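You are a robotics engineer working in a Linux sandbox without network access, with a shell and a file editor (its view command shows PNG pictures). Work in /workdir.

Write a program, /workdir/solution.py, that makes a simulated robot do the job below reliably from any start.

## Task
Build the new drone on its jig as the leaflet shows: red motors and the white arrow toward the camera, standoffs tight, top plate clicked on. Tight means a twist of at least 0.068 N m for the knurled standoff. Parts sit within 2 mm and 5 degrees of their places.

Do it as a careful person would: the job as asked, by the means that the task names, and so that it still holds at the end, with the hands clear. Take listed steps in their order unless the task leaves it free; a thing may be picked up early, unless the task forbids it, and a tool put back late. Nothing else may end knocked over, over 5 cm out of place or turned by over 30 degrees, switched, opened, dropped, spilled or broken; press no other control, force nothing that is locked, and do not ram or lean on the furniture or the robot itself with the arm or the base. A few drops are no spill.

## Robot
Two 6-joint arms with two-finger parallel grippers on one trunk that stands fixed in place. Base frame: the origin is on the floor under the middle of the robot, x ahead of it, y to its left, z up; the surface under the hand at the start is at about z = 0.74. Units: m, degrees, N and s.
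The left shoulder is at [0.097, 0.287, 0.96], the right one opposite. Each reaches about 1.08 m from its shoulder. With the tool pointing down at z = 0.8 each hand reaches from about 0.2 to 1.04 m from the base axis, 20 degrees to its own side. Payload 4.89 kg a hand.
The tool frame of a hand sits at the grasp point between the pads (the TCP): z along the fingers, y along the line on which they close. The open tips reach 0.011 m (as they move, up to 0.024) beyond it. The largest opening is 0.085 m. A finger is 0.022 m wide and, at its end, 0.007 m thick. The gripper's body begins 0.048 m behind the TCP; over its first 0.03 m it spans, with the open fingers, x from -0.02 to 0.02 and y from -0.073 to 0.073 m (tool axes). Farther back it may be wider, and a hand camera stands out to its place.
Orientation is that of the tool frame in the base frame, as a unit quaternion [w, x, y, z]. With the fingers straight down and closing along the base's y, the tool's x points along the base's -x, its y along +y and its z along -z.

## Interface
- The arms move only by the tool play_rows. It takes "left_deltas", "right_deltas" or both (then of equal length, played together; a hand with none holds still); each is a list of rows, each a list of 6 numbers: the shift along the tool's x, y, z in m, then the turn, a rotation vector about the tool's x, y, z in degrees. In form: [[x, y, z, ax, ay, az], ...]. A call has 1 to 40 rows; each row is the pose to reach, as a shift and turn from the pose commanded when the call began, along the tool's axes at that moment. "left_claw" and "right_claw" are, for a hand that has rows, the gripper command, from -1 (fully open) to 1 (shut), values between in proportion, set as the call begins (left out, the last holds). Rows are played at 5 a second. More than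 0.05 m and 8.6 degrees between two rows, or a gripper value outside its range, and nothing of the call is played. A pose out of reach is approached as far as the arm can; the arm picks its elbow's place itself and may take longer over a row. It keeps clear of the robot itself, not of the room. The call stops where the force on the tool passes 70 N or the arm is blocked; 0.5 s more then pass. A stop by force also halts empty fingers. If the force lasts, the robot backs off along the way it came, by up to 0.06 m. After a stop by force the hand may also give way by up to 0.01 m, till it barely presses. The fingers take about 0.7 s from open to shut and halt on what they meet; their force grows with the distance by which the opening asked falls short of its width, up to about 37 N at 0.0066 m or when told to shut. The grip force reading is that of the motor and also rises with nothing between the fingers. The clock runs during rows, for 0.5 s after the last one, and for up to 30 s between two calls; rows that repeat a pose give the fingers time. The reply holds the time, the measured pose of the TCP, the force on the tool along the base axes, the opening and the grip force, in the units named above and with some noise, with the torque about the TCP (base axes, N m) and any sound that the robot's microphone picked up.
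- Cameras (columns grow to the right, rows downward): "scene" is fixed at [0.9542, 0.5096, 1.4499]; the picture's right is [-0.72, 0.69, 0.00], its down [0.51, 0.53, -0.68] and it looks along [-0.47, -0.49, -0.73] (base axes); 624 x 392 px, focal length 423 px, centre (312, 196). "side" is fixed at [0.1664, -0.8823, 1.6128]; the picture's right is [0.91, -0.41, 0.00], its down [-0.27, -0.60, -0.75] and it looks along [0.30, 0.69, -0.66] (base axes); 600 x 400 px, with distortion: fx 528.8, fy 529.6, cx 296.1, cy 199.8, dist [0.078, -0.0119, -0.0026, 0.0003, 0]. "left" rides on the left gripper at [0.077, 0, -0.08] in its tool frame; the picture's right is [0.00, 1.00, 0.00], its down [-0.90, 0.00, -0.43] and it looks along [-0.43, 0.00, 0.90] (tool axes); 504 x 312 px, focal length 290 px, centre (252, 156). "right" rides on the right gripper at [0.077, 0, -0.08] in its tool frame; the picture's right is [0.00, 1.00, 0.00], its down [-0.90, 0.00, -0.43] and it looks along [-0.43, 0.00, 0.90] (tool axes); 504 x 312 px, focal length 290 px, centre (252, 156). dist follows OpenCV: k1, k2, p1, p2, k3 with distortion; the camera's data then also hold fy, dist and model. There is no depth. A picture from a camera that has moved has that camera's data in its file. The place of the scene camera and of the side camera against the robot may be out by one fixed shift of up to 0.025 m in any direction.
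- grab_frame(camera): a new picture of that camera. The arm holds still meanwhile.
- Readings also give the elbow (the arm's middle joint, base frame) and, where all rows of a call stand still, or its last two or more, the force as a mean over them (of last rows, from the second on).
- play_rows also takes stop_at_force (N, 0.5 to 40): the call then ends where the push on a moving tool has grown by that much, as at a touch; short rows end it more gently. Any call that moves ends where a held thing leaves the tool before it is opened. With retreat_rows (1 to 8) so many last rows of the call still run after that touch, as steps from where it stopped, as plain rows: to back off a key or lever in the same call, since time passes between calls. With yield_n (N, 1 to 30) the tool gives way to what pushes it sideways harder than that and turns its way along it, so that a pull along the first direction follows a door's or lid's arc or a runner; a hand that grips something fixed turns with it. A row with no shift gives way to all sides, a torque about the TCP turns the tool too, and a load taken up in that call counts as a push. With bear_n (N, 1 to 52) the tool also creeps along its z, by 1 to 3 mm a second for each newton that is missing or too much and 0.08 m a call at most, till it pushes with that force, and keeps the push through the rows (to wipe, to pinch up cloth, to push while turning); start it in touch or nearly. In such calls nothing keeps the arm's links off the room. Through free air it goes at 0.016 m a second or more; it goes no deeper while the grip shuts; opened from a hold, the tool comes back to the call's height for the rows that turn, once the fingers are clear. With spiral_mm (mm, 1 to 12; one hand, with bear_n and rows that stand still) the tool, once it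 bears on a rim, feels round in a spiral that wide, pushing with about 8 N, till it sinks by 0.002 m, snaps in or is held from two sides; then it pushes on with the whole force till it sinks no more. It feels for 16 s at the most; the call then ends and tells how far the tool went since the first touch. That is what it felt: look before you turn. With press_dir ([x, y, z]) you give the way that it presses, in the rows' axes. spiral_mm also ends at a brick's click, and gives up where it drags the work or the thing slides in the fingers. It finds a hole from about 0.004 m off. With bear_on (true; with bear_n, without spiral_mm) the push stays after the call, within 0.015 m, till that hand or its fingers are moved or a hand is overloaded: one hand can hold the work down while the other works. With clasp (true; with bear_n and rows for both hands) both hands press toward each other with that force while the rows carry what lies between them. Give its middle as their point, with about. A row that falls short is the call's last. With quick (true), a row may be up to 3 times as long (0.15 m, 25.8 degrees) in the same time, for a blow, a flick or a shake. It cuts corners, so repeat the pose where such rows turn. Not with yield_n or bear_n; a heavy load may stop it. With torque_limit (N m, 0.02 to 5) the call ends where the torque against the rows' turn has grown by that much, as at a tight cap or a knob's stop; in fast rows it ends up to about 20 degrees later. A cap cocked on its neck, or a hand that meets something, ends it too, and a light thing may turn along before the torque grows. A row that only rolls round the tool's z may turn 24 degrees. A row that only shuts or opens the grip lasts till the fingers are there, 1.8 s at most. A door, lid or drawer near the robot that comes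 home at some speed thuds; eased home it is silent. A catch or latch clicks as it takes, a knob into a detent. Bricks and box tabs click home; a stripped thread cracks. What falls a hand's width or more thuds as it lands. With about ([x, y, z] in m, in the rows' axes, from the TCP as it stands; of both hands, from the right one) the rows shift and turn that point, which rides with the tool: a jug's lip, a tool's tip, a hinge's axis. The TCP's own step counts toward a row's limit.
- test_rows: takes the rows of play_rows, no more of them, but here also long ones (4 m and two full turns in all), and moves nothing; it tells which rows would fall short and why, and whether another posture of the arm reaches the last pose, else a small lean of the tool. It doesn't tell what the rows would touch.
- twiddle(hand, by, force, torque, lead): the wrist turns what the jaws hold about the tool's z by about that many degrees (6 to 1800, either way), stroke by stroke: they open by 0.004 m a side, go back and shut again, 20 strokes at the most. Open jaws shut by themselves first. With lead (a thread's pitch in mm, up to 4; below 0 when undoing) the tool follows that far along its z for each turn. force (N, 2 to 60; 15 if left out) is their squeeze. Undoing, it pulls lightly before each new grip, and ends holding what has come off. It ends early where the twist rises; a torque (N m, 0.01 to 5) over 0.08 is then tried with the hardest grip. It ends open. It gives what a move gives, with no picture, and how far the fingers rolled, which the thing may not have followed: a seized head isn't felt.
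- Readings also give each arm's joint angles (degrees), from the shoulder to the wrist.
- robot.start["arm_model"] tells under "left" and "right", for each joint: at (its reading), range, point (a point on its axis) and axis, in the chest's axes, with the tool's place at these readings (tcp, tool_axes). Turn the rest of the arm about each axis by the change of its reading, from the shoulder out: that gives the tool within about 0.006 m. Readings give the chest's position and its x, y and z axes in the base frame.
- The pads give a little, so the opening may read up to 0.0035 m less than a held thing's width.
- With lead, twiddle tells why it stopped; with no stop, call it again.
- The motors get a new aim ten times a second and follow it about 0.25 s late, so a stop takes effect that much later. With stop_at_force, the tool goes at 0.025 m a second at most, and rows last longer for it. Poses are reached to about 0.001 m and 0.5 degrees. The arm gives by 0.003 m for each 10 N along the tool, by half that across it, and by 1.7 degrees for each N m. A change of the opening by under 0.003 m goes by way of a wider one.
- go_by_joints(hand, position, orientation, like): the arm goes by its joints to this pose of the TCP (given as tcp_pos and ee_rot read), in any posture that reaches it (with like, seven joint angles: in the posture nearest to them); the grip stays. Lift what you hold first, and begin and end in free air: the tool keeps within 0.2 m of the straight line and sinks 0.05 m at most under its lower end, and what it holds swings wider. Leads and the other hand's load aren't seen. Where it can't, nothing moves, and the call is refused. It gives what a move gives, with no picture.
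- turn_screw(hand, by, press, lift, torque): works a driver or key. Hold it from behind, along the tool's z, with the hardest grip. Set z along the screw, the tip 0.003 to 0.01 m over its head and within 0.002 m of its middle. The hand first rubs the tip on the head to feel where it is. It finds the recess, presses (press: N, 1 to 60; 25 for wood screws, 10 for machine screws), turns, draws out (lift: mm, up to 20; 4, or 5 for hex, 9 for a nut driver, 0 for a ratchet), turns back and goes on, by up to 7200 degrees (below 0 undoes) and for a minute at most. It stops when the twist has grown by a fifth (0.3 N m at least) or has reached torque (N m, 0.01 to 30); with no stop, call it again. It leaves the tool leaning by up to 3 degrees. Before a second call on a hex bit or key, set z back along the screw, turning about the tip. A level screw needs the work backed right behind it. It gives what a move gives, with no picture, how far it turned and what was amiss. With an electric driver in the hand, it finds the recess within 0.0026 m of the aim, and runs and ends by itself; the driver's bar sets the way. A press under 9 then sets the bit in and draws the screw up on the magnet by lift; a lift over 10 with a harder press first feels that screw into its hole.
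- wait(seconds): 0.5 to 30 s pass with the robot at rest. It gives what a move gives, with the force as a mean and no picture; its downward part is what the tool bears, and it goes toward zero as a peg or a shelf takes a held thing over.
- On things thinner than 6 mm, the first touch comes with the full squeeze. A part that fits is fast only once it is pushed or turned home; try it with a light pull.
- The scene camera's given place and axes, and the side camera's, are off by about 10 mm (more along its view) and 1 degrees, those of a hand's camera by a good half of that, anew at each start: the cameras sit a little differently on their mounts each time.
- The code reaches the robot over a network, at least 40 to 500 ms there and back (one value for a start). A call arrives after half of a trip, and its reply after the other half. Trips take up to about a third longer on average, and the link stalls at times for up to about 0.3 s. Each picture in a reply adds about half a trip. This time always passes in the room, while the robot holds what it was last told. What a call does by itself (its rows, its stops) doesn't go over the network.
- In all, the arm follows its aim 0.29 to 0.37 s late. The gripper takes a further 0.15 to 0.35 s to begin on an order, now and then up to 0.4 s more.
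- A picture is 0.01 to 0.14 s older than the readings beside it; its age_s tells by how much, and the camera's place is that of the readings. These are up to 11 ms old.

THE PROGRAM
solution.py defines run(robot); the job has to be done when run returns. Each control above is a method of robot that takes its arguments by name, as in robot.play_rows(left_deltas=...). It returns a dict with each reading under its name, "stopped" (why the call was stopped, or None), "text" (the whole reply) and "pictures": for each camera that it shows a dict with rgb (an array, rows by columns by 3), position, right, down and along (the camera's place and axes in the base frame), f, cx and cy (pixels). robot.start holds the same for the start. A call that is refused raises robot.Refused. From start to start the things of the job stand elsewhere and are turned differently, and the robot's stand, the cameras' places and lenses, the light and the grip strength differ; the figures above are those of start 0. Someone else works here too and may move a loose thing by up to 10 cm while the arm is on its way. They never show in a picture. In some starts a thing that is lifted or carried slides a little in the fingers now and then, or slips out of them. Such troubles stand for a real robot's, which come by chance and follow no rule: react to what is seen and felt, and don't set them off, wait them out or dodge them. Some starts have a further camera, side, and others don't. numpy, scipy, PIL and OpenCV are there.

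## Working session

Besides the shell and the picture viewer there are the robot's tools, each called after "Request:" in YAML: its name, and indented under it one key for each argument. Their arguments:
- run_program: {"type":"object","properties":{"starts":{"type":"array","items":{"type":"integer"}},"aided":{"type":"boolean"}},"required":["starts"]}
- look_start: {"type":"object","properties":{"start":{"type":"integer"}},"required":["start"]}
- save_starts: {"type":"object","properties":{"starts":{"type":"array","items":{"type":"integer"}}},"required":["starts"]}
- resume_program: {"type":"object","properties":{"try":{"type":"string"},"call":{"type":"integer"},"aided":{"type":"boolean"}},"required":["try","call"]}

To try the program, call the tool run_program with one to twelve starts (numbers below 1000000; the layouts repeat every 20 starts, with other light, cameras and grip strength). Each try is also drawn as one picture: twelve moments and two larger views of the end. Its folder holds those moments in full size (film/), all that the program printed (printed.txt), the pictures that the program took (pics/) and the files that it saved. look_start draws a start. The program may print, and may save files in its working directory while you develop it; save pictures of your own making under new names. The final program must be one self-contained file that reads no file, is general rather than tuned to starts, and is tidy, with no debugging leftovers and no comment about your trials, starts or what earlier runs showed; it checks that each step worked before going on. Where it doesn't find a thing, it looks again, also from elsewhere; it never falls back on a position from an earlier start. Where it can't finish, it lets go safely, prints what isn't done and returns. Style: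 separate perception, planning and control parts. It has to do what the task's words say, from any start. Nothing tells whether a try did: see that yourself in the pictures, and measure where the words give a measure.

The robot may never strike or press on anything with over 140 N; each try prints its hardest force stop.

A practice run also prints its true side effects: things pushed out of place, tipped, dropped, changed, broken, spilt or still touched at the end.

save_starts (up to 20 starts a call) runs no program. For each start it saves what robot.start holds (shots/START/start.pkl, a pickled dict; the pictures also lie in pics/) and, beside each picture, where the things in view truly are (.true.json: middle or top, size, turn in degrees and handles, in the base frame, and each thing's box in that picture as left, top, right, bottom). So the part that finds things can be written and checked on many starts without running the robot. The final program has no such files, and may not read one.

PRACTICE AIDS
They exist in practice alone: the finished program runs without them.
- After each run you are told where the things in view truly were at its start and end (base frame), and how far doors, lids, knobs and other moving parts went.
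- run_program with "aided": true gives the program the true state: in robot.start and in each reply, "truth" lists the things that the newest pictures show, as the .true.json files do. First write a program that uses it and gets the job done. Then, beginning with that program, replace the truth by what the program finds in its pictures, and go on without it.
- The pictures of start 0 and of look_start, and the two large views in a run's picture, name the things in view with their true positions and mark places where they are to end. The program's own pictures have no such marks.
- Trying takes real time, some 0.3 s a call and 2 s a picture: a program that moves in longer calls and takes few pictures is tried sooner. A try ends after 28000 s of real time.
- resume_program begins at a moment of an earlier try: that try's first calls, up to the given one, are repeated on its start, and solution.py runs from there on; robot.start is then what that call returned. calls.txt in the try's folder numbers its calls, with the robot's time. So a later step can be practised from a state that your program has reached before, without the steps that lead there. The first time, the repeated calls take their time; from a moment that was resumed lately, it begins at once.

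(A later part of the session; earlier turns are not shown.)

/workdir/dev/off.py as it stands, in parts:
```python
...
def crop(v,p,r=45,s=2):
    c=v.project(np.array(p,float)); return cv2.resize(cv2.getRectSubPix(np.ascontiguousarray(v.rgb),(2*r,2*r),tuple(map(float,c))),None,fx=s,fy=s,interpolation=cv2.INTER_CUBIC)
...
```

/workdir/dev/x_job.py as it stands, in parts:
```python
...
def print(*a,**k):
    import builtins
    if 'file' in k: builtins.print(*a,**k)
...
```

View /workdir/v/a.png

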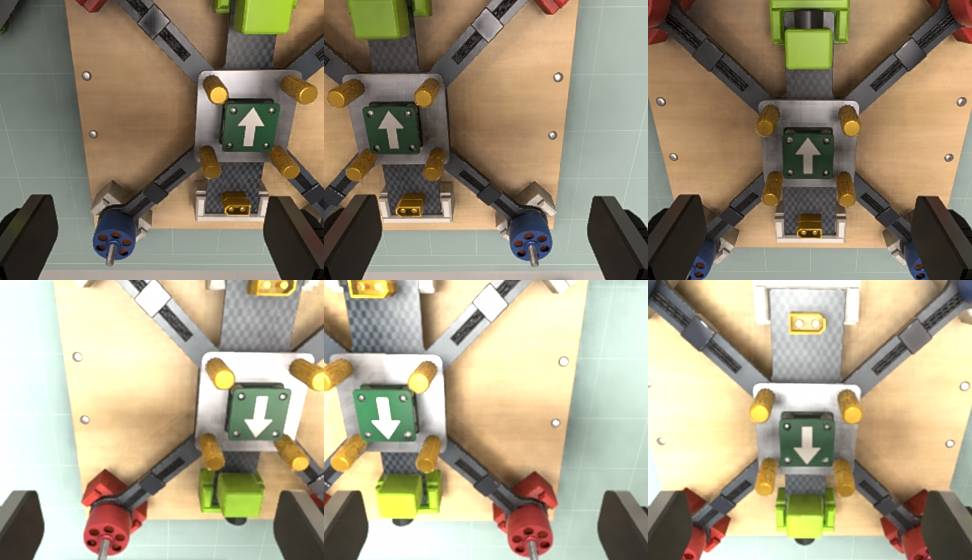

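Request:
run_program:
  starts: [4005,4006,4007,4008,4009,4010,4011,4012,4013,4014]

```text
start 4005: the program ran to its end; ended at 1309 s after 580 calls; force stops 0; side effects: none; picture: runs/032_start4005/film.png
truly, at the start (base frame, m): bottom plate middle [0.553, 0.112, 0.762], turned 104.0 degrees; red motor arm middle [0.828, -0.321, 0.76], turned -98.0 degrees; red motor arm middle [0.774, 0.213, 0.76], turned 77.0 degrees; blue motor arm middle [0.745, 0.089, 0.76], turned -168.0 degrees; blue motor arm middle [0.527, -0.331, 0.76], turned -172.0 degrees; clamp plate middle [0.69, -0.212, 0.755], turned -61.0 degrees; flight controller middle [0.469, -0.436, 0.745], turned 43.0 degrees; knurled standoff middle [0.725, -0.279, 0.752], turned 74.0 degrees; knurled standoff middle [0.633, -0.308, 0.752], turned 51.0 degrees; knurled standoff middle [0.822, 0.006, 0.752], turned -164.0 degrees; knurled standoff middle [0.784, -0.099, 0.76], turned -118.0 degrees; top plate middle [0.644, -0.407, 0.751], turned -174.0 degrees; camera box middle [0.606, 0.225, 0.75], turned -85.0 degrees; brown flat box right front ear middle [0.558, 0.343, 0.741], turned to -0.0 degrees (shut 90.0, open 0.0); brown flat box right side middle [0.655, 0.343, 0.741], turned to -0.0 degrees (shut 90.0, open 0.0); brown flat box right back ear middle [0.75, 0.344, 0.741], turned to 0.0 degrees (shut 90.0, open 0.0)
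truly, at the end (base frame, m): bottom plate middle [0.695, -0.15, 0.776], turned -90.0 degrees; red motor arm middle [0.648, -0.197, 0.787], turned -135.0 degrees; red motor arm middle [0.648, -0.102, 0.787], turned 135.0 degrees; blue motor arm middle [0.744, -0.197, 0.787], turned -45.0 degrees; blue motor arm middle [0.744, -0.102, 0.787], turned 45.0 degrees; clamp plate middle [0.696, -0.149, 0.779], turned -90.0 degrees; flight controller middle [0.696, -0.149, 0.781], turned -91.0 degrees; knurled standoff middle [0.675, -0.128, 0.786], turned 15.0 degrees; knurled standoff middle [0.717, -0.129, 0.786], turned 71.0 degrees; knurled standoff middle [0.675, -0.17, 0.786], turned -143.0 degrees; knurled standoff middle [0.717, -0.171, 0.786], turned 179.0 degrees; top plate middle [0.696, -0.15, 0.803], turned -90.0 degrees; brown flat box inner wall middle [0.503, 0.45, 0.741], turned to -0.0 degrees (shut 90.0, open 0.0); brown flat box wall top middle [0.531, 0.45, 0.741], turned to -0.0 degrees (shut 90.0, open 0.0); brown flat box left front ear middle [0.558, 0.557, 0.741], turned to -0.0 degrees (shut 90.0, open 0.0); brown flat box front wall middle [0.559, 0.45, 0.741], turned to -0.0 degrees (shut 90.0, open 0.0)
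truly, parts that move: brown flat box right front ear turns from 90 (shut) to 0 (open) degrees: -0 at the start, -0 to -0 on the way, -0 at the end; brown flat box right side turns from 90 (shut) to 0 (open) degrees: -0 at the start, -0 to -0 on the way, -0 at the end; brown flat box right back ear turns from 90 (shut) to 0 (open) degrees: 0 at the start, 0 to 0 on the way, 0 at the end; brown flat box inner wall turns from 90 (shut) to 0 (open) degrees: -0 at the start, -0 to -0 on the way, -0 at the end; brown flat box wall top turns from 90 (shut) to 0 (open) degrees: -0 at the start, -0 to -0 on the way, -0 at the end; brown flat box left front ear turns from 90 (shut) to 0 (open) degrees: -0 at the start, -0 to -0 on the way, -0 at the end; brown flat box front wall turns from 90 (shut) to 0 (open) degrees: -0 at the start, -0 to -0 on the way, -0 at the end; brown flat box right lid wing turns from 90 (shut) to 0 (open) degrees: 0 at the start, 0 to 0 on the way, 0 at the end
The drone is built.

start 4006: the program ran to its end; ended at 1286 s after 530 calls; force stops 0; side effects: none; picture: runs/032_start4006/film.png
truly, at the start (base frame, m): bottom plate middle [0.692, 0.045, 0.757], turned -176.0 degrees; red motor arm middle [0.706, -0.421, 0.76], turned 58.0 degrees; red motor arm middle [0.84, -0.079, 0.76], turned 57.0 degrees; blue motor arm middle [0.806, 0.198, 0.76], turned -84.0 degrees; blue motor arm middle [0.833, -0.323, 0.76], turned -94.0 degrees; clamp plate middle [0.729, -0.152, 0.755], turned 144.0 degrees; flight controller middle [0.712, -0.231, 0.745], turned 111.0 degrees; knurled standoff middle [0.534, -0.197, 0.752], turned -106.0 degrees; knurled standoff middle [0.562, -0.166, 0.752], turned 16.0 degrees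; knurled standoff middle [0.583, -0.371, 0.752], turned -144.0 degrees; knurled standoff middle [0.563, -0.126, 0.752], turned -81.0 degrees; top plate middle [0.604, -0.283, 0.751], turned -167.0 degrees; camera box middle [0.606, 0.275, 0.75], turned -85.0 degrees; brown flat box right side middle [0.655, 0.393, 0.741], turned to -0.0 degrees (shut 90.0, open 0.0); brown flat box right front ear middle [0.558, 0.393, 0.741], turned to -0.0 degrees (shut 90.0, open 0.0); brown flat box right back ear middle [0.75, 0.393, 0.741], turned to 0.0 degrees (shut 90.0, open 0.0)
truly, at the end (base frame, m): bottom plate middle [0.696, -0.1, 0.776], turned -90.0 degrees; red motor arm middle [0.649, -0.052, 0.787], turned 135.0 degrees; red motor arm middle [0.649, -0.147, 0.787], turned -135.0 degrees; blue motor arm middle [0.744, -0.147, 0.787], turned -45.0 degrees; blue motor arm middle [0.744, -0.052, 0.787], turned 45.0 degrees; clamp plate middle [0.696, -0.099, 0.779], turned 180.0 degrees; flight controller middle [0.697, -0.099, 0.781], turned -90.0 degrees; knurled standoff middle [0.676, -0.079, 0.786], turned -164.0 degrees; knurled standoff middle [0.675, -0.121, 0.786], turned 38.0 degrees; knurled standoff middle [0.718, -0.079, 0.786], turned -122.0 degrees; knurled standoff middle [0.717, -0.121, 0.786], turned -141.0 degrees; top plate middle [0.696, -0.1, 0.803], turned -90.0 degrees; brown flat box inner wall middle [0.503, 0.5, 0.741], turned to -0.0 degrees (shut 90.0, open 0.0); brown flat box wall top middle [0.531, 0.5, 0.741], turned to -0.0 degrees (shut 90.0, open 0.0); brown flat box front wall middle [0.559, 0.5, 0.741], turned to -0.0 degrees (shut 90.0, open 0.0); brown flat box left front ear middle [0.558, 0.607, 0.741], turned to -0.0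 degrees (shut 90.0, open 0.0)
truly, parts that move: brown flat box right side turns from 90 (shut) to 0 (open) degrees: -0 at the start, -0 to -0 on the way, -0 at the end; brown flat box right front ear turns from 90 (shut) to 0 (open) degrees: -0 at the start, -0 to -0 on the way, -0 at the end; brown flat box right back ear turns from 90 (shut) to 0 (open) degrees: 0 at the start, 0 to 0 on the way, 0 at the end; brown flat box inner wall turns from 90 (shut) to 0 (open) degrees: -0 at the start, -0 to -0 on the way, -0 at the end; brown flat box wall top turns from 90 (shut) to 0 (open) degrees: -0 at the start, -0 to -0 on the way, -0 at the end; brown flat box front wall turns from 90 (shut) to 0 (open) degrees: -0 at the start, -0 to -0 on the way, -0 at the end; brown flat box left front ear turns from 90 (shut) to 0 (open) degrees: -0 at the start, -0 to -0 on the way, -0 at the end; brown flat box right lid wing turns from 90 (shut) to 0 (open) degrees: 0 at the start, 0 to 0 on the way, 0 at the end
The drone is built.

start 4007: the program ran to its end; ended at 1182 s after 514 calls; force stops 0; side effects: none; picture: runs/032_start4007/film.png
truly, at the start (base frame, m): bottom plate middle [0.425, 0.289, 0.752], turned 13.0 degrees; red motor arm middle [0.645, -0.233, 0.76], turned -102.0 degrees; red motor arm middle [0.854, 0.267, 0.76], turned 137.0 degrees; blue motor arm middle [0.778, -0.039, 0.76], turned -74.0 degrees; blue motor arm middle [0.752, -0.221, 0.76], turned 88.0 degrees; clamp plate middle [0.623, -0.119, 0.753], turned 147.0 degrees; flight controller middle [0.579, -0.261, 0.745], turned 54.0 degrees; knurled standoff middle [0.694, 0.069, 0.76], turned -71.0 degrees; knurled standoff middle [0.539, 0.149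, 0.752], turned 57.0 degrees; knurled standoff middle [0.687, 0.031, 0.76], turned -57.0 degrees; knurled standoff middle [0.632, 0.215, 0.752], turned -150.0 degrees; top plate middle [0.441, -0.196, 0.751], turned 108.0 degrees; camera box middle [0.556, 0.375, 0.75], turned -85.0 degrees; brown flat box right back ear middle [0.7, 0.493, 0.741], turned to 0.0 degrees (shut 90.0, open 0.0); brown flat box right lid wing middle [0.796, 0.503, 0.741], turned to 0.0 degrees (shut 90.0, open 0.0); brown flat box right side middle [0.605, 0.493, 0.741], turned to -0.0 degrees (shut 90.0, open 0.0)
truly, at the end (base frame, m): bottom plate middle [0.645, 0.0, 0.776], turned -90.0 degrees; red motor arm middle [0.598, -0.047, 0.787], turned -135.0 degrees; red motor arm middle [0.599, 0.048, 0.787], turned 135.0 degrees; blue motor arm middle [0.693, -0.048, 0.787], turned -45.0 degrees; blue motor arm middle [0.693, 0.048, 0.787], turned 45.0 degrees; clamp plate middle [0.645, 0.0, 0.779], turned 180.0 degrees; flight controller middle [0.645, 0.0, 0.781], turned -90.0 degrees; knurled standoff middle [0.625, 0.021, 0.786], turned -130.0 degrees; knurled standoff middle [0.667, -0.021, 0.786], turned -5.0 degrees; knurled standoff middle [0.625, -0.021, 0.786], turned -39.0 degrees; knurled standoff middle [0.667, 0.021, 0.786], turned -130.0 degrees; top plate middle [0.646, 0.0, 0.803], turned 90.0 degrees; brown flat box inner wall middle [0.453, 0.6, 0.741], turned to -0.0 degrees (shut 90.0, open 0.0); brown flat box right front ear middle [0.508, 0.493, 0.741], turned to -0.0 degrees (shut 90.0, open 0.0); brown flat box wall top middle [0.481, 0.6, 0.741], turned to -0.0 degrees (shut 90.0, open 0.0); brown flat box front wall middle [0.509, 0.6, 0.741], turned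 to -0.0 degrees (shut 90.0, open 0.0)
truly, parts that move: brown flat box right back ear turns from 90 (shut) to 0 (open) degrees: 0 at the start, 0 to 0 on the way, 0 at the end; brown flat box right lid wing turns from 90 (shut) to 0 (open) degrees: 0 at the start, 0 to 0 on the way, 0 at the end; brown flat box right side turns from 90 (shut) to 0 (open) degrees: -0 at the start, -0 to -0 on the way, -0 at the end; brown flat box inner wall turns from 90 (shut) to 0 (open) degrees: -0 at the start, -0 to -0 on the way, -0 at the end; brown flat box right front ear turns from 90 (shut) to 0 (open) degrees: -0 at the start, -0 to -0 on the way, -0 at the end; brown flat box wall top turns from 90 (shut) to 0 (open) degrees: -0 at the start, -0 to -0 on the way, -0 at the end; brown flat box front wall turns from 90 (shut) to 0 (open) degrees: -0 at the start, -0 to -0 on the way, -0 at the end; brown flat box lid flap turns from 90 (shut) to 0 (open) degrees: 0 at the start, 0 to 0 on the way, 0 at the end
The drone is built.

start 4008: the program ran to its end; ended at 1255 s after 497 calls; force stops 0; side effects: none; picture: runs/032_start4008/film.png
truly, at the start (base frame, m): bottom plate middle [0.459, 0.319, 0.762], turned 89.0 degrees; red motor arm middle [0.687, -0.091, 0.76], turned -126.0 degrees; red motor arm middle [0.734, 0.175, 0.76], turned 88.0 degrees; blue motor arm middle [0.57, 0.177, 0.76], turned 1.0 degrees; blue motor arm middle [0.769, -0.184, 0.76], turned -2.0 degrees; clamp plate middle [0.395, -0.07, 0.747], turned -93.0 degrees; flight controller middle [0.46, 0.136, 0.745], turned -156.0 degrees; knurled standoff middle [0.548, 0.053, 0.76], turned 38.0 degrees; knurled standoff middle [0.533, 0.016, 0.76],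 turned 176.0 degrees; knurled standoff middle [0.67, 0.27, 0.752], turned 63.0 degrees; knurled standoff middle [0.377, 0.07, 0.752], turned 13.0 degrees; top plate middle [0.533, -0.198, 0.751], turned 27.0 degrees; camera box middle [0.506, 0.425, 0.75], turned -85.0 degrees; brown flat box right side middle [0.555, 0.543, 0.741], turned to -0.0 degrees (shut 90.0, open 0.0); brown flat box right back ear middle [0.65, 0.543, 0.741], turned to 0.0 degrees (shut 90.0, open 0.0); brown flat box right front ear middle [0.458, 0.543, 0.741], turned to -0.0 degrees (shut 90.0, open 0.0)
truly, at the end (base frame, m): bottom plate middle [0.595, 0.05, 0.776], turned -90.0 degrees; red motor arm middle [0.548, 0.003, 0.787], turned -135.0 degrees; red motor arm middle [0.549, 0.097, 0.787], turned 135.0 degrees; blue motor arm middle [0.643, 0.002, 0.787], turned -45.0 degrees; blue motor arm middle [0.644, 0.097, 0.787], turned 45.0 degrees; clamp plate middle [0.596, 0.05, 0.779], turned -91.0 degrees; flight controller middle [0.596, 0.05, 0.781], turned -90.0 degrees; knurled standoff middle [0.575, 0.071, 0.786], turned -31.0 degrees; knurled standoff middle [0.575, 0.029, 0.786], turned -163.0 degrees; knurled standoff middle [0.617, 0.071, 0.786], turned 84.0 degrees; knurled standoff middle [0.617, 0.029, 0.786], turned -46.0 degrees; top plate middle [0.596, 0.05, 0.803], turned 90.0 degrees; brown flat box right front ear middle [0.458, 0.543, 0.741], turned to -0.0 degrees (shut 90.0, open 0.0); camera box middle [0.506, 0.425, 0.75], turned -85.0 degrees; brown flat box inner wall middle [0.403, 0.65, 0.741], turned to -0.0 degrees (shut 90.0, open 0.0); brown flat box wall top middle [0.431, 0.65, 0.741], turned to -0.0 degrees (shut 90.0, open 0.0)
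truly, parts that move: brown flat box right side turns from 90 (shut) to 0 (open) degrees: -0 at the start, -0 to -0 on the way, -0 at the end; brown flat box right back ear turns from 90 (shut) to 0 (open) degrees: 0 at the start, 0 to 0 on the way, 0 at the end; brown flat box right front ear turns from 90 (shut) to 0 (open) degrees: -0 at the start, -0 to -0 on the way, -0 at the end; brown flat box inner wall turns from 90 (shut) to 0 (open) degrees: -0 at the start, -0 to -0 on the way, -0 at the end; brown flat box wall top turns from 90 (shut) to 0 (open) degrees: -0 at the start, -0 to -0 on the way, -0 at the end; brown flat box right lid wing turns from 90 (shut) to 0 (open) degrees: 0 at the start, 0 to 0 on the way, 0 at the end
The drone is built.

start 4009: the program ran to its end; ended at 1325 s after 533 calls; force stops 0; side effects: none; picture: runs/032_start4009/film.png
truly, at the start (base frame, m): bottom plate middle [0.497, 0.155, 0.763], turned 58.0 degrees; red motor arm middle [0.534, -0.401, 0.76], turned 111.0 degrees; red motor arm middle [0.757, 0.191, 0.76], turned -97.0 degrees; blue motor arm middle [0.787, 0.053, 0.76], turned 88.0 degrees; blue motor arm middle [0.698, -0.265, 0.76], turned 8.0 degrees; clamp plate middle [0.783, -0.392, 0.747], turned -143.0 degrees; flight controller middle [0.507, 0.052, 0.745], turned 4.0 degrees; knurled standoff middle [0.701, 0.146, 0.752], turned -160.0 degrees; knurled standoff middle [0.701, 0.104, 0.752], turned -45.0 degrees; knurled standoff middle [0.529, -0.131, 0.745], turned -95.0 degrees; knurled standoff middle [0.796, -0.064, 0.752], turned -136.0 degrees; top plate middle [0.498, -0.205, 0.751], turned 132.0 degrees; brown flat box right back ear middle [0.7, 0.393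, 0.741], turned to 0.0 degrees (shut 90.0, open 0.0); brown flat box right side middle [0.605, 0.393, 0.741], turned to -0.0 degrees (shut 90.0, open 0.0); camera box middle [0.556, 0.275, 0.75], turned -85.0 degrees; brown flat box back wall middle [0.701, 0.5, 0.741], turned to -0.0 degrees (shut 90.0, open 0.0)
truly, at the end (base frame, m): bottom plate middle [0.645, -0.1, 0.776], turned -90.0 degrees; red motor arm middle [0.598, -0.148, 0.787], turned -135.0 degrees; red motor arm middle [0.598, -0.053, 0.787], turned 135.0 degrees; blue motor arm middle [0.693, -0.148, 0.787], turned -45.0 degrees; blue motor arm middle [0.693, -0.052, 0.787], turned 45.0 degrees; clamp plate middle [0.645, -0.1, 0.779], turned 180.0 degrees; flight controller middle [0.646, -0.1, 0.781], turned -90.0 degrees; knurled standoff middle [0.667, -0.079, 0.786], turned -137.0 degrees; knurled standoff middle [0.625, -0.079, 0.786], turned -103.0 degrees; knurled standoff middle [0.667, -0.121, 0.786], turned -156.0 degrees; knurled standoff middle [0.625, -0.121, 0.786], turned -114.0 degrees; top plate middle [0.646, -0.1, 0.803], turned 90.0 degrees; brown flat box inner wall middle [0.453, 0.5, 0.741], turned to -0.0 degrees (shut 90.0, open 0.0); brown flat box wall top middle [0.481, 0.5, 0.741], turned to -0.0 degrees (shut 90.0, open 0.0); brown flat box front wall middle [0.509, 0.5, 0.741], turned to -0.0 degrees (shut 90.0, open 0.0); brown flat box left front ear middle [0.508, 0.607, 0.741], turned to -0.0 degrees (shut 90.0, open 0.0)
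truly, parts that move: brown flat box right back ear turns from 90 (shut) to 0 (open) degrees: 0 at the start, 0 to 0 on the way, 0 at the end; brown flat box right side turns from 90 (shut) to 0 (open) degrees: -0 at the start, -0 to -0 on the way, -0 at the end; brown flat box back wall turns from 90 (shut) to 0 (open) degrees: -0 at the start, -0 to -0 on the way, -0 at the end; brown flat box inner wall turns from 90 (shut) to 0 (open) degrees: -0 at the start, -0 to -0 on the way, -0 at the end; brown flat box wall top turns from 90 (shut) to 0 (open) degrees: -0 at the start, -0 to -0 on the way, -0 at the end; brown flat box front wall turns from 90 (shut) to 0 (open) degrees: -0 at the start, -0 to -0 on the way, -0 at the end; brown flat box left front ear turns from 90 (shut) to 0 (open) degrees: -0 at the start, -0 to -0 on the way, -0 at the end; brown flat box right front ear turns from 90 (shut) to 0 (open) degrees: -0 at the start, -0 to -0 on the way, -0 at the end
The drone is built.

start 4010: the program ran to its end; ended at 1383 s after 536 calls; force stops 0; side effects: none; picture: runs/032_start4010/film.png
truly, at the start (base frame, m): bottom plate middle [0.585, 0.267, 0.764], turned 33.0 degrees; red motor arm middle [0.673, -0.144, 0.76], turned -85.0 degrees; red motor arm middle [0.777, 0.031, 0.76], turned 106.0 degrees; blue motor arm middle [0.424, 0.187, 0.76], turned 86.0 degrees; blue motor arm middle [0.766, -0.163, 0.76], turned -105.0 degrees; clamp plate middle [0.486, -0.195, 0.759], turned -90.0 degrees; flight controller middle [0.447, -0.223, 0.745], turned -170.0 degrees; knurled standoff middle [0.501, 0.231, 0.752], turned -99.0 degrees; knurled standoff middle [0.432, 0.007, 0.752], turned -44.0 degrees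; knurled standoff middle [0.56, -0.24, 0.752], turned -37.0 degrees; knurled standoff middle [0.769, 0.174, 0.752], turned -36.0 degrees; top plate middle [0.492, -0.079, 0.751], turned -13.0 degrees; timer cover middle [0.716, -0.55, 0.777], turned -90.0 degrees; camera box middle [0.556, 0.425, 0.75], turned -85.0 degrees; drone leaflet middle [0.948, 0.033, 0.873], turned -94.0 degrees; brown flat box right side middle [0.605, 0.543, 0.741], turned to -0.0 degrees (shut 90.0, open 0.0)
truly, at the end (base frame, m): bottom plate middle [0.645, 0.05, 0.776], turned -90.0 degrees; red motor arm middle [0.598, 0.098, 0.787], turned 135.0 degrees; red motor arm middle [0.599, 0.003, 0.787], turned -135.0 degrees; blue motor arm middle [0.694, 0.098, 0.787], turned 45.0 degrees; blue motor arm middle [0.694, 0.003, 0.787], turned -45.0 degrees; clamp plate middle [0.646, 0.051, 0.779], turned -90.0 degrees; flight controller middle [0.646, 0.05, 0.781], turned -90.0 degrees; knurled standoff middle [0.625, 0.071, 0.786], turned -158.0 degrees; knurled standoff middle [0.667, 0.029, 0.786], turned -104.0 degrees; knurled standoff middle [0.667, 0.071, 0.786], turned -15.0 degrees; knurled standoff middle [0.625, 0.029, 0.786], turned -15.0 degrees; top plate middle [0.646, 0.05, 0.803], turned -90.0 degrees; brown flat box right front ear middle [0.508, 0.543, 0.741], turned to -0.0 degrees (shut 90.0, open 0.0); brown flat box inner wall middle [0.453, 0.65, 0.741], turned to -0.0 degrees (shut 90.0, open 0.0); brown flat box wall top middle [0.481, 0.65, 0.741], turned to -0.0 degrees (shut 90.0, open 0.0); camera box middle [0.556, 0.425, 0.75], turned -85.0 degrees
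truly, parts that move: brown flat box right side turns from 90 (shut) to 0 (open) degrees: -0 at the start, -0 to -0 on the way, -0 at the end; brown flat box right front ear turns from 90 (shut) to 0 (open) degrees: -0 at the start, -0 to -0 on the way, -0 at the end; brown flat box inner wall turns from 90 (shut) to 0 (open) degrees: -0 at the start, -0 to -0 on the way, -0 at the end; brown flat box wall top turns from 90 (shut) to 0 (open) degrees: -0 at the start, -0 to -0 on the way, -0 at the end; brown flat box right lid wing turns from 90 (shut) to 0 (open) degrees: 0 at the start, 0 to 0 on the way, 0 at the end; brown flat box right back ear turns from 90 (shut) to 0 (open) degrees: 0 at the start, 0 to 0 on the way, 0 at the end; brown flat box lid turns from 90 (shut) to 0 (open) degrees: 0 at the start, 0 to 0 on the way, 0 at the end; brown flat box front wall turns from 90 (shut) to 0 (open) degrees: -0 at the start, -0 to -0 on the way, -0 at the end
The drone is built.

start 4011: the program ran to its end; ended at 1187 s after 469 calls; force stops 0; side effects: none; picture: runs/032_start4011/film.png
truly, at the start (base frame, m): bottom plate middle [0.54, -0.036, 0.758], turned -86.0 degrees; red motor arm middle [0.715, -0.178, 0.76], turned 83.0 degrees; red motor arm middle [0.804, 0.293, 0.76], turned -126.0 degrees; blue motor arm middle [0.78, 0.173, 0.76], turned 29.0 degrees; blue motor arm middle [0.835, -0.171, 0.76], turned 79.0 degrees; clamp plate middle [0.525, -0.152, 0.747], turned -165.0 degrees; flight controller middle [0.609, -0.273, 0.745], turned 25.0 degrees; knurled standoff middle [0.695, 0.024, 0.76], turned 41.0 degrees; knurled standoff middle [0.534, -0.209, 0.752], turned 31.0 degrees; knurled standoff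 middle [0.546, 0.299, 0.752], turned -180.0 degrees; knurled standoff middle [0.834, 0.03, 0.752], turned 136.0 degrees; top plate middle [0.632, -0.15, 0.751], turned 178.0 degrees; camera box middle [0.606, 0.375, 0.75], turned -85.0 degrees; brown flat box right front ear middle [0.558, 0.493, 0.741], turned to -0.0 degrees (shut 90.0, open 0.0); brown flat box right side middle [0.655, 0.493, 0.741], turned to -0.0 degrees (shut 90.0, open 0.0); brown flat box right back ear middle [0.75, 0.493, 0.741], turned to 0.0 degrees (shut 90.0, open 0.0)
truly, at the end (base frame, m): bottom plate middle [0.696, 0.0, 0.776], turned -90.0 degrees; red motor arm middle [0.649, 0.048, 0.787], turned 135.0 degrees; red motor arm middle [0.649, -0.047, 0.787], turned -135.0 degrees; blue motor arm middle [0.744, 0.047, 0.787], turned 45.0 degrees; blue motor arm middle [0.744, -0.048, 0.787], turned -45.0 degrees; clamp plate middle [0.697, 0.0, 0.779], turned 180.0 degrees; flight controller middle [0.696, 0.0, 0.781], turned -90.0 degrees; knurled standoff middle [0.676, 0.021, 0.786], turned -14.0 degrees; knurled standoff middle [0.717, -0.021, 0.786], turned 55.0 degrees; knurled standoff middle [0.718, 0.021, 0.786], turned -156.0 degrees; knurled standoff middle [0.675, -0.021, 0.786], turned 159.0 degrees; top plate middle [0.696, 0.0, 0.803], turned 90.0 degrees; brown flat box inner wall middle [0.503, 0.6, 0.741], turned to -0.0 degrees (shut 90.0, open 0.0); brown flat box wall top middle [0.531, 0.6, 0.741], turned to -0.0 degrees (shut 90.0, open 0.0); brown flat box right front ear middle [0.558, 0.493, 0.741], turned to -0.0 degrees (shut 90.0, open 0.0); brown flat box front wall middle [0.559, 0.6, 0.741], turned to -0.0 degrees (shut 90.0, open 0.0)
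truly, parts that move: brown flat box right front ear turns from 90 (shut) to 0 (open) degrees: -0 at the start, -0 to -0 on the way, -0 at the end; brown flat box right side turns from 90 (shut) to 0 (open) degrees: -0 at the start, -0 to -0 on the way, -0 at the end; brown flat box right back ear turns from 90 (shut) to 0 (open) degrees: 0 at the start, 0 to 0 on the way, 0 at the end; brown flat box inner wall turns from 90 (shut) to 0 (open) degrees: -0 at the start, -0 to -0 on the way, -0 at the end; brown flat box wall top turns from 90 (shut) to 0 (open) degrees: -0 at the start, -0 to -0 on the way, -0 at the end; brown flat box front wall turns from 90 (shut) to 0 (open) degrees: -0 at the start, -0 to -0 on the way, -0 at the end; brown flat box right lid wing turns from 90 (shut) to 0 (open) degrees: 0 at the start, 0 to 0 on the way, 0 at the end
The drone is built.

start 4012: the program ran to its end; ended at 1408 s after 498 calls; force stops 0; side effects: none; picture: runs/032_start4012/film.png
truly, at the start (base frame, m): bottom plate middle [0.474, 0.156, 0.76], turned -109.0 degrees; red motor arm middle [0.524, -0.169, 0.76], turned 162.0 degrees; red motor arm middle [0.73, 0.307, 0.76], turned 162.0 degrees; blue motor arm middle [0.661, 0.097, 0.76], turned -151.0 degrees; blue motor arm middle [0.709, -0.265, 0.76], turned 52.0 degrees; clamp plate middle [0.505, -0.281, 0.759], turned -29.0 degrees; flight controller middle [0.475, -0.082, 0.745], turned -167.0 degrees; knurled standoff middle [0.657, 0.246, 0.752], turned -179.0 degrees; knurled standoff middle [0.415, -0.284, 0.752], turned -175.0 degrees; knurled standoff middle [0.683, -0.061, 0.76], turned -81.0 degrees; knurled standoff middle [0.762, 0.11, 0.752], turned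 -101.0 degrees; top plate middle [0.611, -0.293, 0.751], turned 174.0 degrees; camera box middle [0.556, 0.325, 0.75], turned -85.0 degrees; brown flat box right back ear middle [0.7, 0.443, 0.741], turned to 0.0 degrees (shut 90.0, open 0.0); brown flat box right side middle [0.605, 0.443, 0.741], turned to -0.0 degrees (shut 90.0, open 0.0); brown flat box right lid wing middle [0.796, 0.453, 0.741], turned to 0.0 degrees (shut 90.0, open 0.0)
truly, at the end (base frame, m): bottom plate middle [0.646, -0.05, 0.776], turned -90.0 degrees; red motor arm middle [0.599, -0.098, 0.787], turned -135.0 degrees; red motor arm middle [0.599, -0.002, 0.787], turned 135.0 degrees; blue motor arm middle [0.694, -0.097, 0.787], turned -45.0 degrees; blue motor arm middle [0.694, -0.002, 0.787], turned 45.0 degrees; clamp plate middle [0.647, -0.05, 0.779], turned 0.0 degrees; flight controller middle [0.647, -0.05, 0.781], turned -91.0 degrees; knurled standoff middle [0.626, -0.029, 0.786], turned 121.0 degrees; knurled standoff middle [0.668, -0.029, 0.786], turned -155.0 degrees; knurled standoff middle [0.625, -0.071, 0.786], turned -59.0 degrees; knurled standoff middle [0.667, -0.071, 0.786], turned -161.0 degrees; top plate middle [0.646, -0.05, 0.803], turned 90.0 degrees; brown flat box inner wall middle [0.453, 0.55, 0.741], turned to -0.0 degrees (shut 90.0, open 0.0); brown flat box wall top middle [0.481, 0.55, 0.741], turned to -0.0 degrees (shut 90.0, open 0.0); brown flat box front wall middle [0.509, 0.55, 0.741], turned to -0.0 degrees (shut 90.0, open 0.0); brown flat box right front ear middle [0.508, 0.443, 0.741], turned to -0.0 degrees (shut 90.0, open 0.0)
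truly, parts that move: brown flat box right back ear turns from 90 (shut) to 0 (open) degrees: 0 at the start, 0 to 0 on the way, 0 at the end; brown flat box right side turns from 90 (shut) to 0 (open) degrees: -0 at the start, -0 to -0 on the way, -0 at the end; brown flat box right lid wing turns from 90 (shut) to 0 (open) degrees: 0 at the start, 0 to 0 on the way, 0 at the end; brown flat box inner wall turns from 90 (shut) to 0 (open) degrees: -0 at the start, -0 to -0 on the way, -0 at the end; brown flat box wall top turns from 90 (shut) to 0 (open) degrees: -0 at the start, -0 to -0 on the way, -0 at the end; brown flat box front wall turns from 90 (shut) to 0 (open) degrees: -0 at the start, -0 to -0 on the way, -0 at the end; brown flat box right front ear turns from 90 (shut) to 0 (open) degrees: -0 at the start, -0 to -0 on the way, -0 at the end
The drone is built.

start 4013: the program ran to its end; ended at 1151 s after 483 calls; force stops 0; side effects: none; picture: runs/032_start4013/film.png
truly, at the start (base frame, m): bottom plate middle [0.795, 0.254, 0.752], turned 95.0 degrees; red motor arm middle [0.534, -0.209, 0.76], turned -155.0 degrees; red motor arm middle [0.829, 0.004, 0.76], turned 81.0 degrees; blue motor arm middle [0.487, 0.165, 0.76], turned -78.0 degrees; blue motor arm middle [0.822, -0.243, 0.76], turned 89.0 degrees; clamp plate middle [0.522, -0.112, 0.747], turned 108.0 degrees; flight controller middle [0.659, -0.316, 0.745], turned 35.0 degrees; knurled standoff middle [0.802, 0.142, 0.752], turned -64.0 degrees; knurled standoff middle [0.671, 0.154, 0.752], turned 177.0 degrees; knurled standoff middle [0.557, 0.134, 0.752], turned -143.0 degrees; knurled standoff middle [0.843, -0.162, 0.752], turned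 -150.0 degrees; top plate middle [0.738, -0.231, 0.751], turned -110.0 degrees; camera box middle [0.606, 0.325, 0.75], turned -85.0 degrees; brown flat box right front ear middle [0.558, 0.443, 0.741], turned to -0.0 degrees (shut 90.0, open 0.0); brown flat box right side middle [0.655, 0.443, 0.741], turned to -0.0 degrees (shut 90.0, open 0.0); brown flat box right back ear middle [0.75, 0.443, 0.741], turned to 0.0 degrees (shut 90.0, open 0.0)
truly, at the end (base frame, m): bottom plate middle [0.696, -0.05, 0.776], turned -90.0 degrees; red motor arm middle [0.649, -0.098, 0.787], turned -135.0 degrees; red motor arm middle [0.649, -0.003, 0.787], turned 135.0 degrees; blue motor arm middle [0.744, -0.098, 0.787], turned -45.0 degrees; blue motor arm middle [0.744, -0.003, 0.787], turned 45.0 degrees; clamp plate middle [0.697, -0.05, 0.779], turned 90.0 degrees; flight controller middle [0.697, -0.05, 0.781], turned -91.0 degrees; knurled standoff middle [0.676, -0.071, 0.786], turned -43.0 degrees; knurled standoff middle [0.675, -0.029, 0.786], turned 118.0 degrees; knurled standoff middle [0.718, -0.071, 0.786], turned 152.0 degrees; knurled standoff middle [0.717, -0.029, 0.786], turned -128.0 degrees; top plate middle [0.696, -0.05, 0.803], turned -90.0 degrees; brown flat box inner wall middle [0.503, 0.55, 0.741], turned to -0.0 degrees (shut 90.0, open 0.0); brown flat box wall top middle [0.531, 0.55, 0.741], turned to -0.0 degrees (shut 90.0, open 0.0); brown flat box front wall middle [0.559, 0.55, 0.741], turned to -0.0 degrees (shut 90.0, open 0.0); brown flat box right front ear middle [0.558, 0.443, 0.741], turned to -0.0 degrees (shut 90.0, open 0.0)
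truly, parts that move: brown flat box right front ear turns from 90 (shut) to 0 (open) degrees: -0 at the start, -0 to -0 on the way, -0 at the end; brown flat box right side turns from 90 (shut) to 0 (open) degrees: -0 at the start, -0 to -0 on the way, -0 at the end; brown flat box right back ear turns from 90 (shut) to 0 (open) degrees: 0 at the start, 0 to 0 on the way, 0 at the end; brown flat box inner wall turns from 90 (shut) to 0 (open) degrees: -0 at the start, -0 to -0 on the way, -0 at the end; brown flat box wall top turns from 90 (shut) to 0 (open) degrees: -0 at the start, -0 to -0 on the way, -0 at the end; brown flat box front wall turns from 90 (shut) to 0 (open) degrees: -0 at the start, -0 to -0 on the way, -0 at the end; brown flat box right lid wing turns from 90 (shut) to 0 (open) degrees: 0 at the start, 0 to 0 on the way, 0 at the end; brown flat box lid turns from 90 (shut) to 0 (open) degrees: 0 at the start, 0 to 0 on the way, 0 at the end
The drone is built.

start 4014: the program ran to its end; ended at 1583 s after 548 calls; force stops 0; side effects: none; picture: runs/032_start4014/film.png
truly, at the start (base frame, m): bottom plate middle [0.5, 0.315, 0.762], turned 116.0 degrees; red motor arm middle [0.657, -0.113, 0.76], turned 82.0 degrees; red motor arm middle [0.731, 0.38, 0.76], turned -172.0 degrees; blue motor arm middle [0.694, 0.244, 0.76], turned 138.0 degrees; blue motor arm middle [0.479, -0.069, 0.76], turned -119.0 degrees; clamp plate middle [0.576, -0.138, 0.747], turned -172.0 degrees; flight controller middle [0.588, -0.073, 0.745], turned 35.0 degrees; knurled standoff middle [0.783, 0.073, 0.752], turned 72.0 degrees; knurled standoff middle [0.547, 0.168, 0.745], turned -2.0 degrees; knurled standoff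 middle [0.514, 0.039, 0.752], turned 32.0 degrees; knurled standoff middle [0.778, -0.002, 0.752], turned -25.0 degrees; top plate middle [0.751, -0.16, 0.751], turned 12.0 degrees; camera box middle [0.556, 0.425, 0.75], turned -85.0 degrees; brown flat box right side middle [0.605, 0.543, 0.741], turned to -0.0 degrees (shut 90.0, open 0.0); brown flat box right front ear middle [0.508, 0.543, 0.741], turned to -0.0 degrees (shut 90.0, open 0.0); brown flat box right back ear middle [0.7, 0.543, 0.741], turned to 0.0 degrees (shut 90.0, open 0.0)
truly, at the end (base frame, m): bottom plate middle [0.645, 0.05, 0.776], turned -90.0 degrees; red motor arm middle [0.598, 0.098, 0.787], turned 135.0 degrees; red motor arm middle [0.598, 0.003, 0.787], turned -135.0 degrees; blue motor arm middle [0.693, 0.098, 0.787], turned 45.0 degrees; blue motor arm middle [0.693, 0.002, 0.787], turned -45.0 degrees; clamp plate middle [0.646, 0.05, 0.779], turned 180.0 degrees; flight controller middle [0.645, 0.05, 0.781], turned -90.0 degrees; knurled standoff middle [0.667, 0.071, 0.786], turned 95.0 degrees; knurled standoff middle [0.666, 0.029, 0.786], turned -53.0 degrees; knurled standoff middle [0.625, 0.071, 0.786], turned -29.0 degrees; knurled standoff middle [0.624, 0.029, 0.786], turned -7.0 degrees; top plate middle [0.646, 0.05, 0.803], turned 90.0 degrees; brown flat box right front ear middle [0.508, 0.543, 0.741], turned to -0.0 degrees (shut 90.0, open 0.0); brown flat box inner wall middle [0.453, 0.65, 0.741], turned to -0.0 degrees (shut 90.0, open 0.0); brown flat box wall top middle [0.481, 0.65, 0.741], turned to -0.0 degrees (shut 90.0, open 0.0); camera box middle [0.556, 0.425, 0.75], turned -85.0 degrees
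truly, parts that move: brown flat box right side turns from 90 (shut) to 0 (open) degrees: -0 at the start, -0 to -0 on the way, -0 at the end; brown flat box right front ear turns from 90 (shut) to 0 (open) degrees: -0 at the start, -0 to -0 on the way, -0 at the end; brown flat box right back ear turns from 90 (shut) to 0 (open) degrees: 0 at the start, 0 to 0 on the way, 0 at the end; brown flat box inner wall turns from 90 (shut) to 0 (open) degrees: -0 at the start, -0 to -0 on the way, -0 at the end; brown flat box wall top turns from 90 (shut) to 0 (open) degrees: -0 at the start, -0 to -0 on the way, -0 at the end; brown flat box right lid wing turns from 90 (shut) to 0 (open) degrees: 0 at the start, 0 to 0 on the way, 0 at the end
The drone is built.
```

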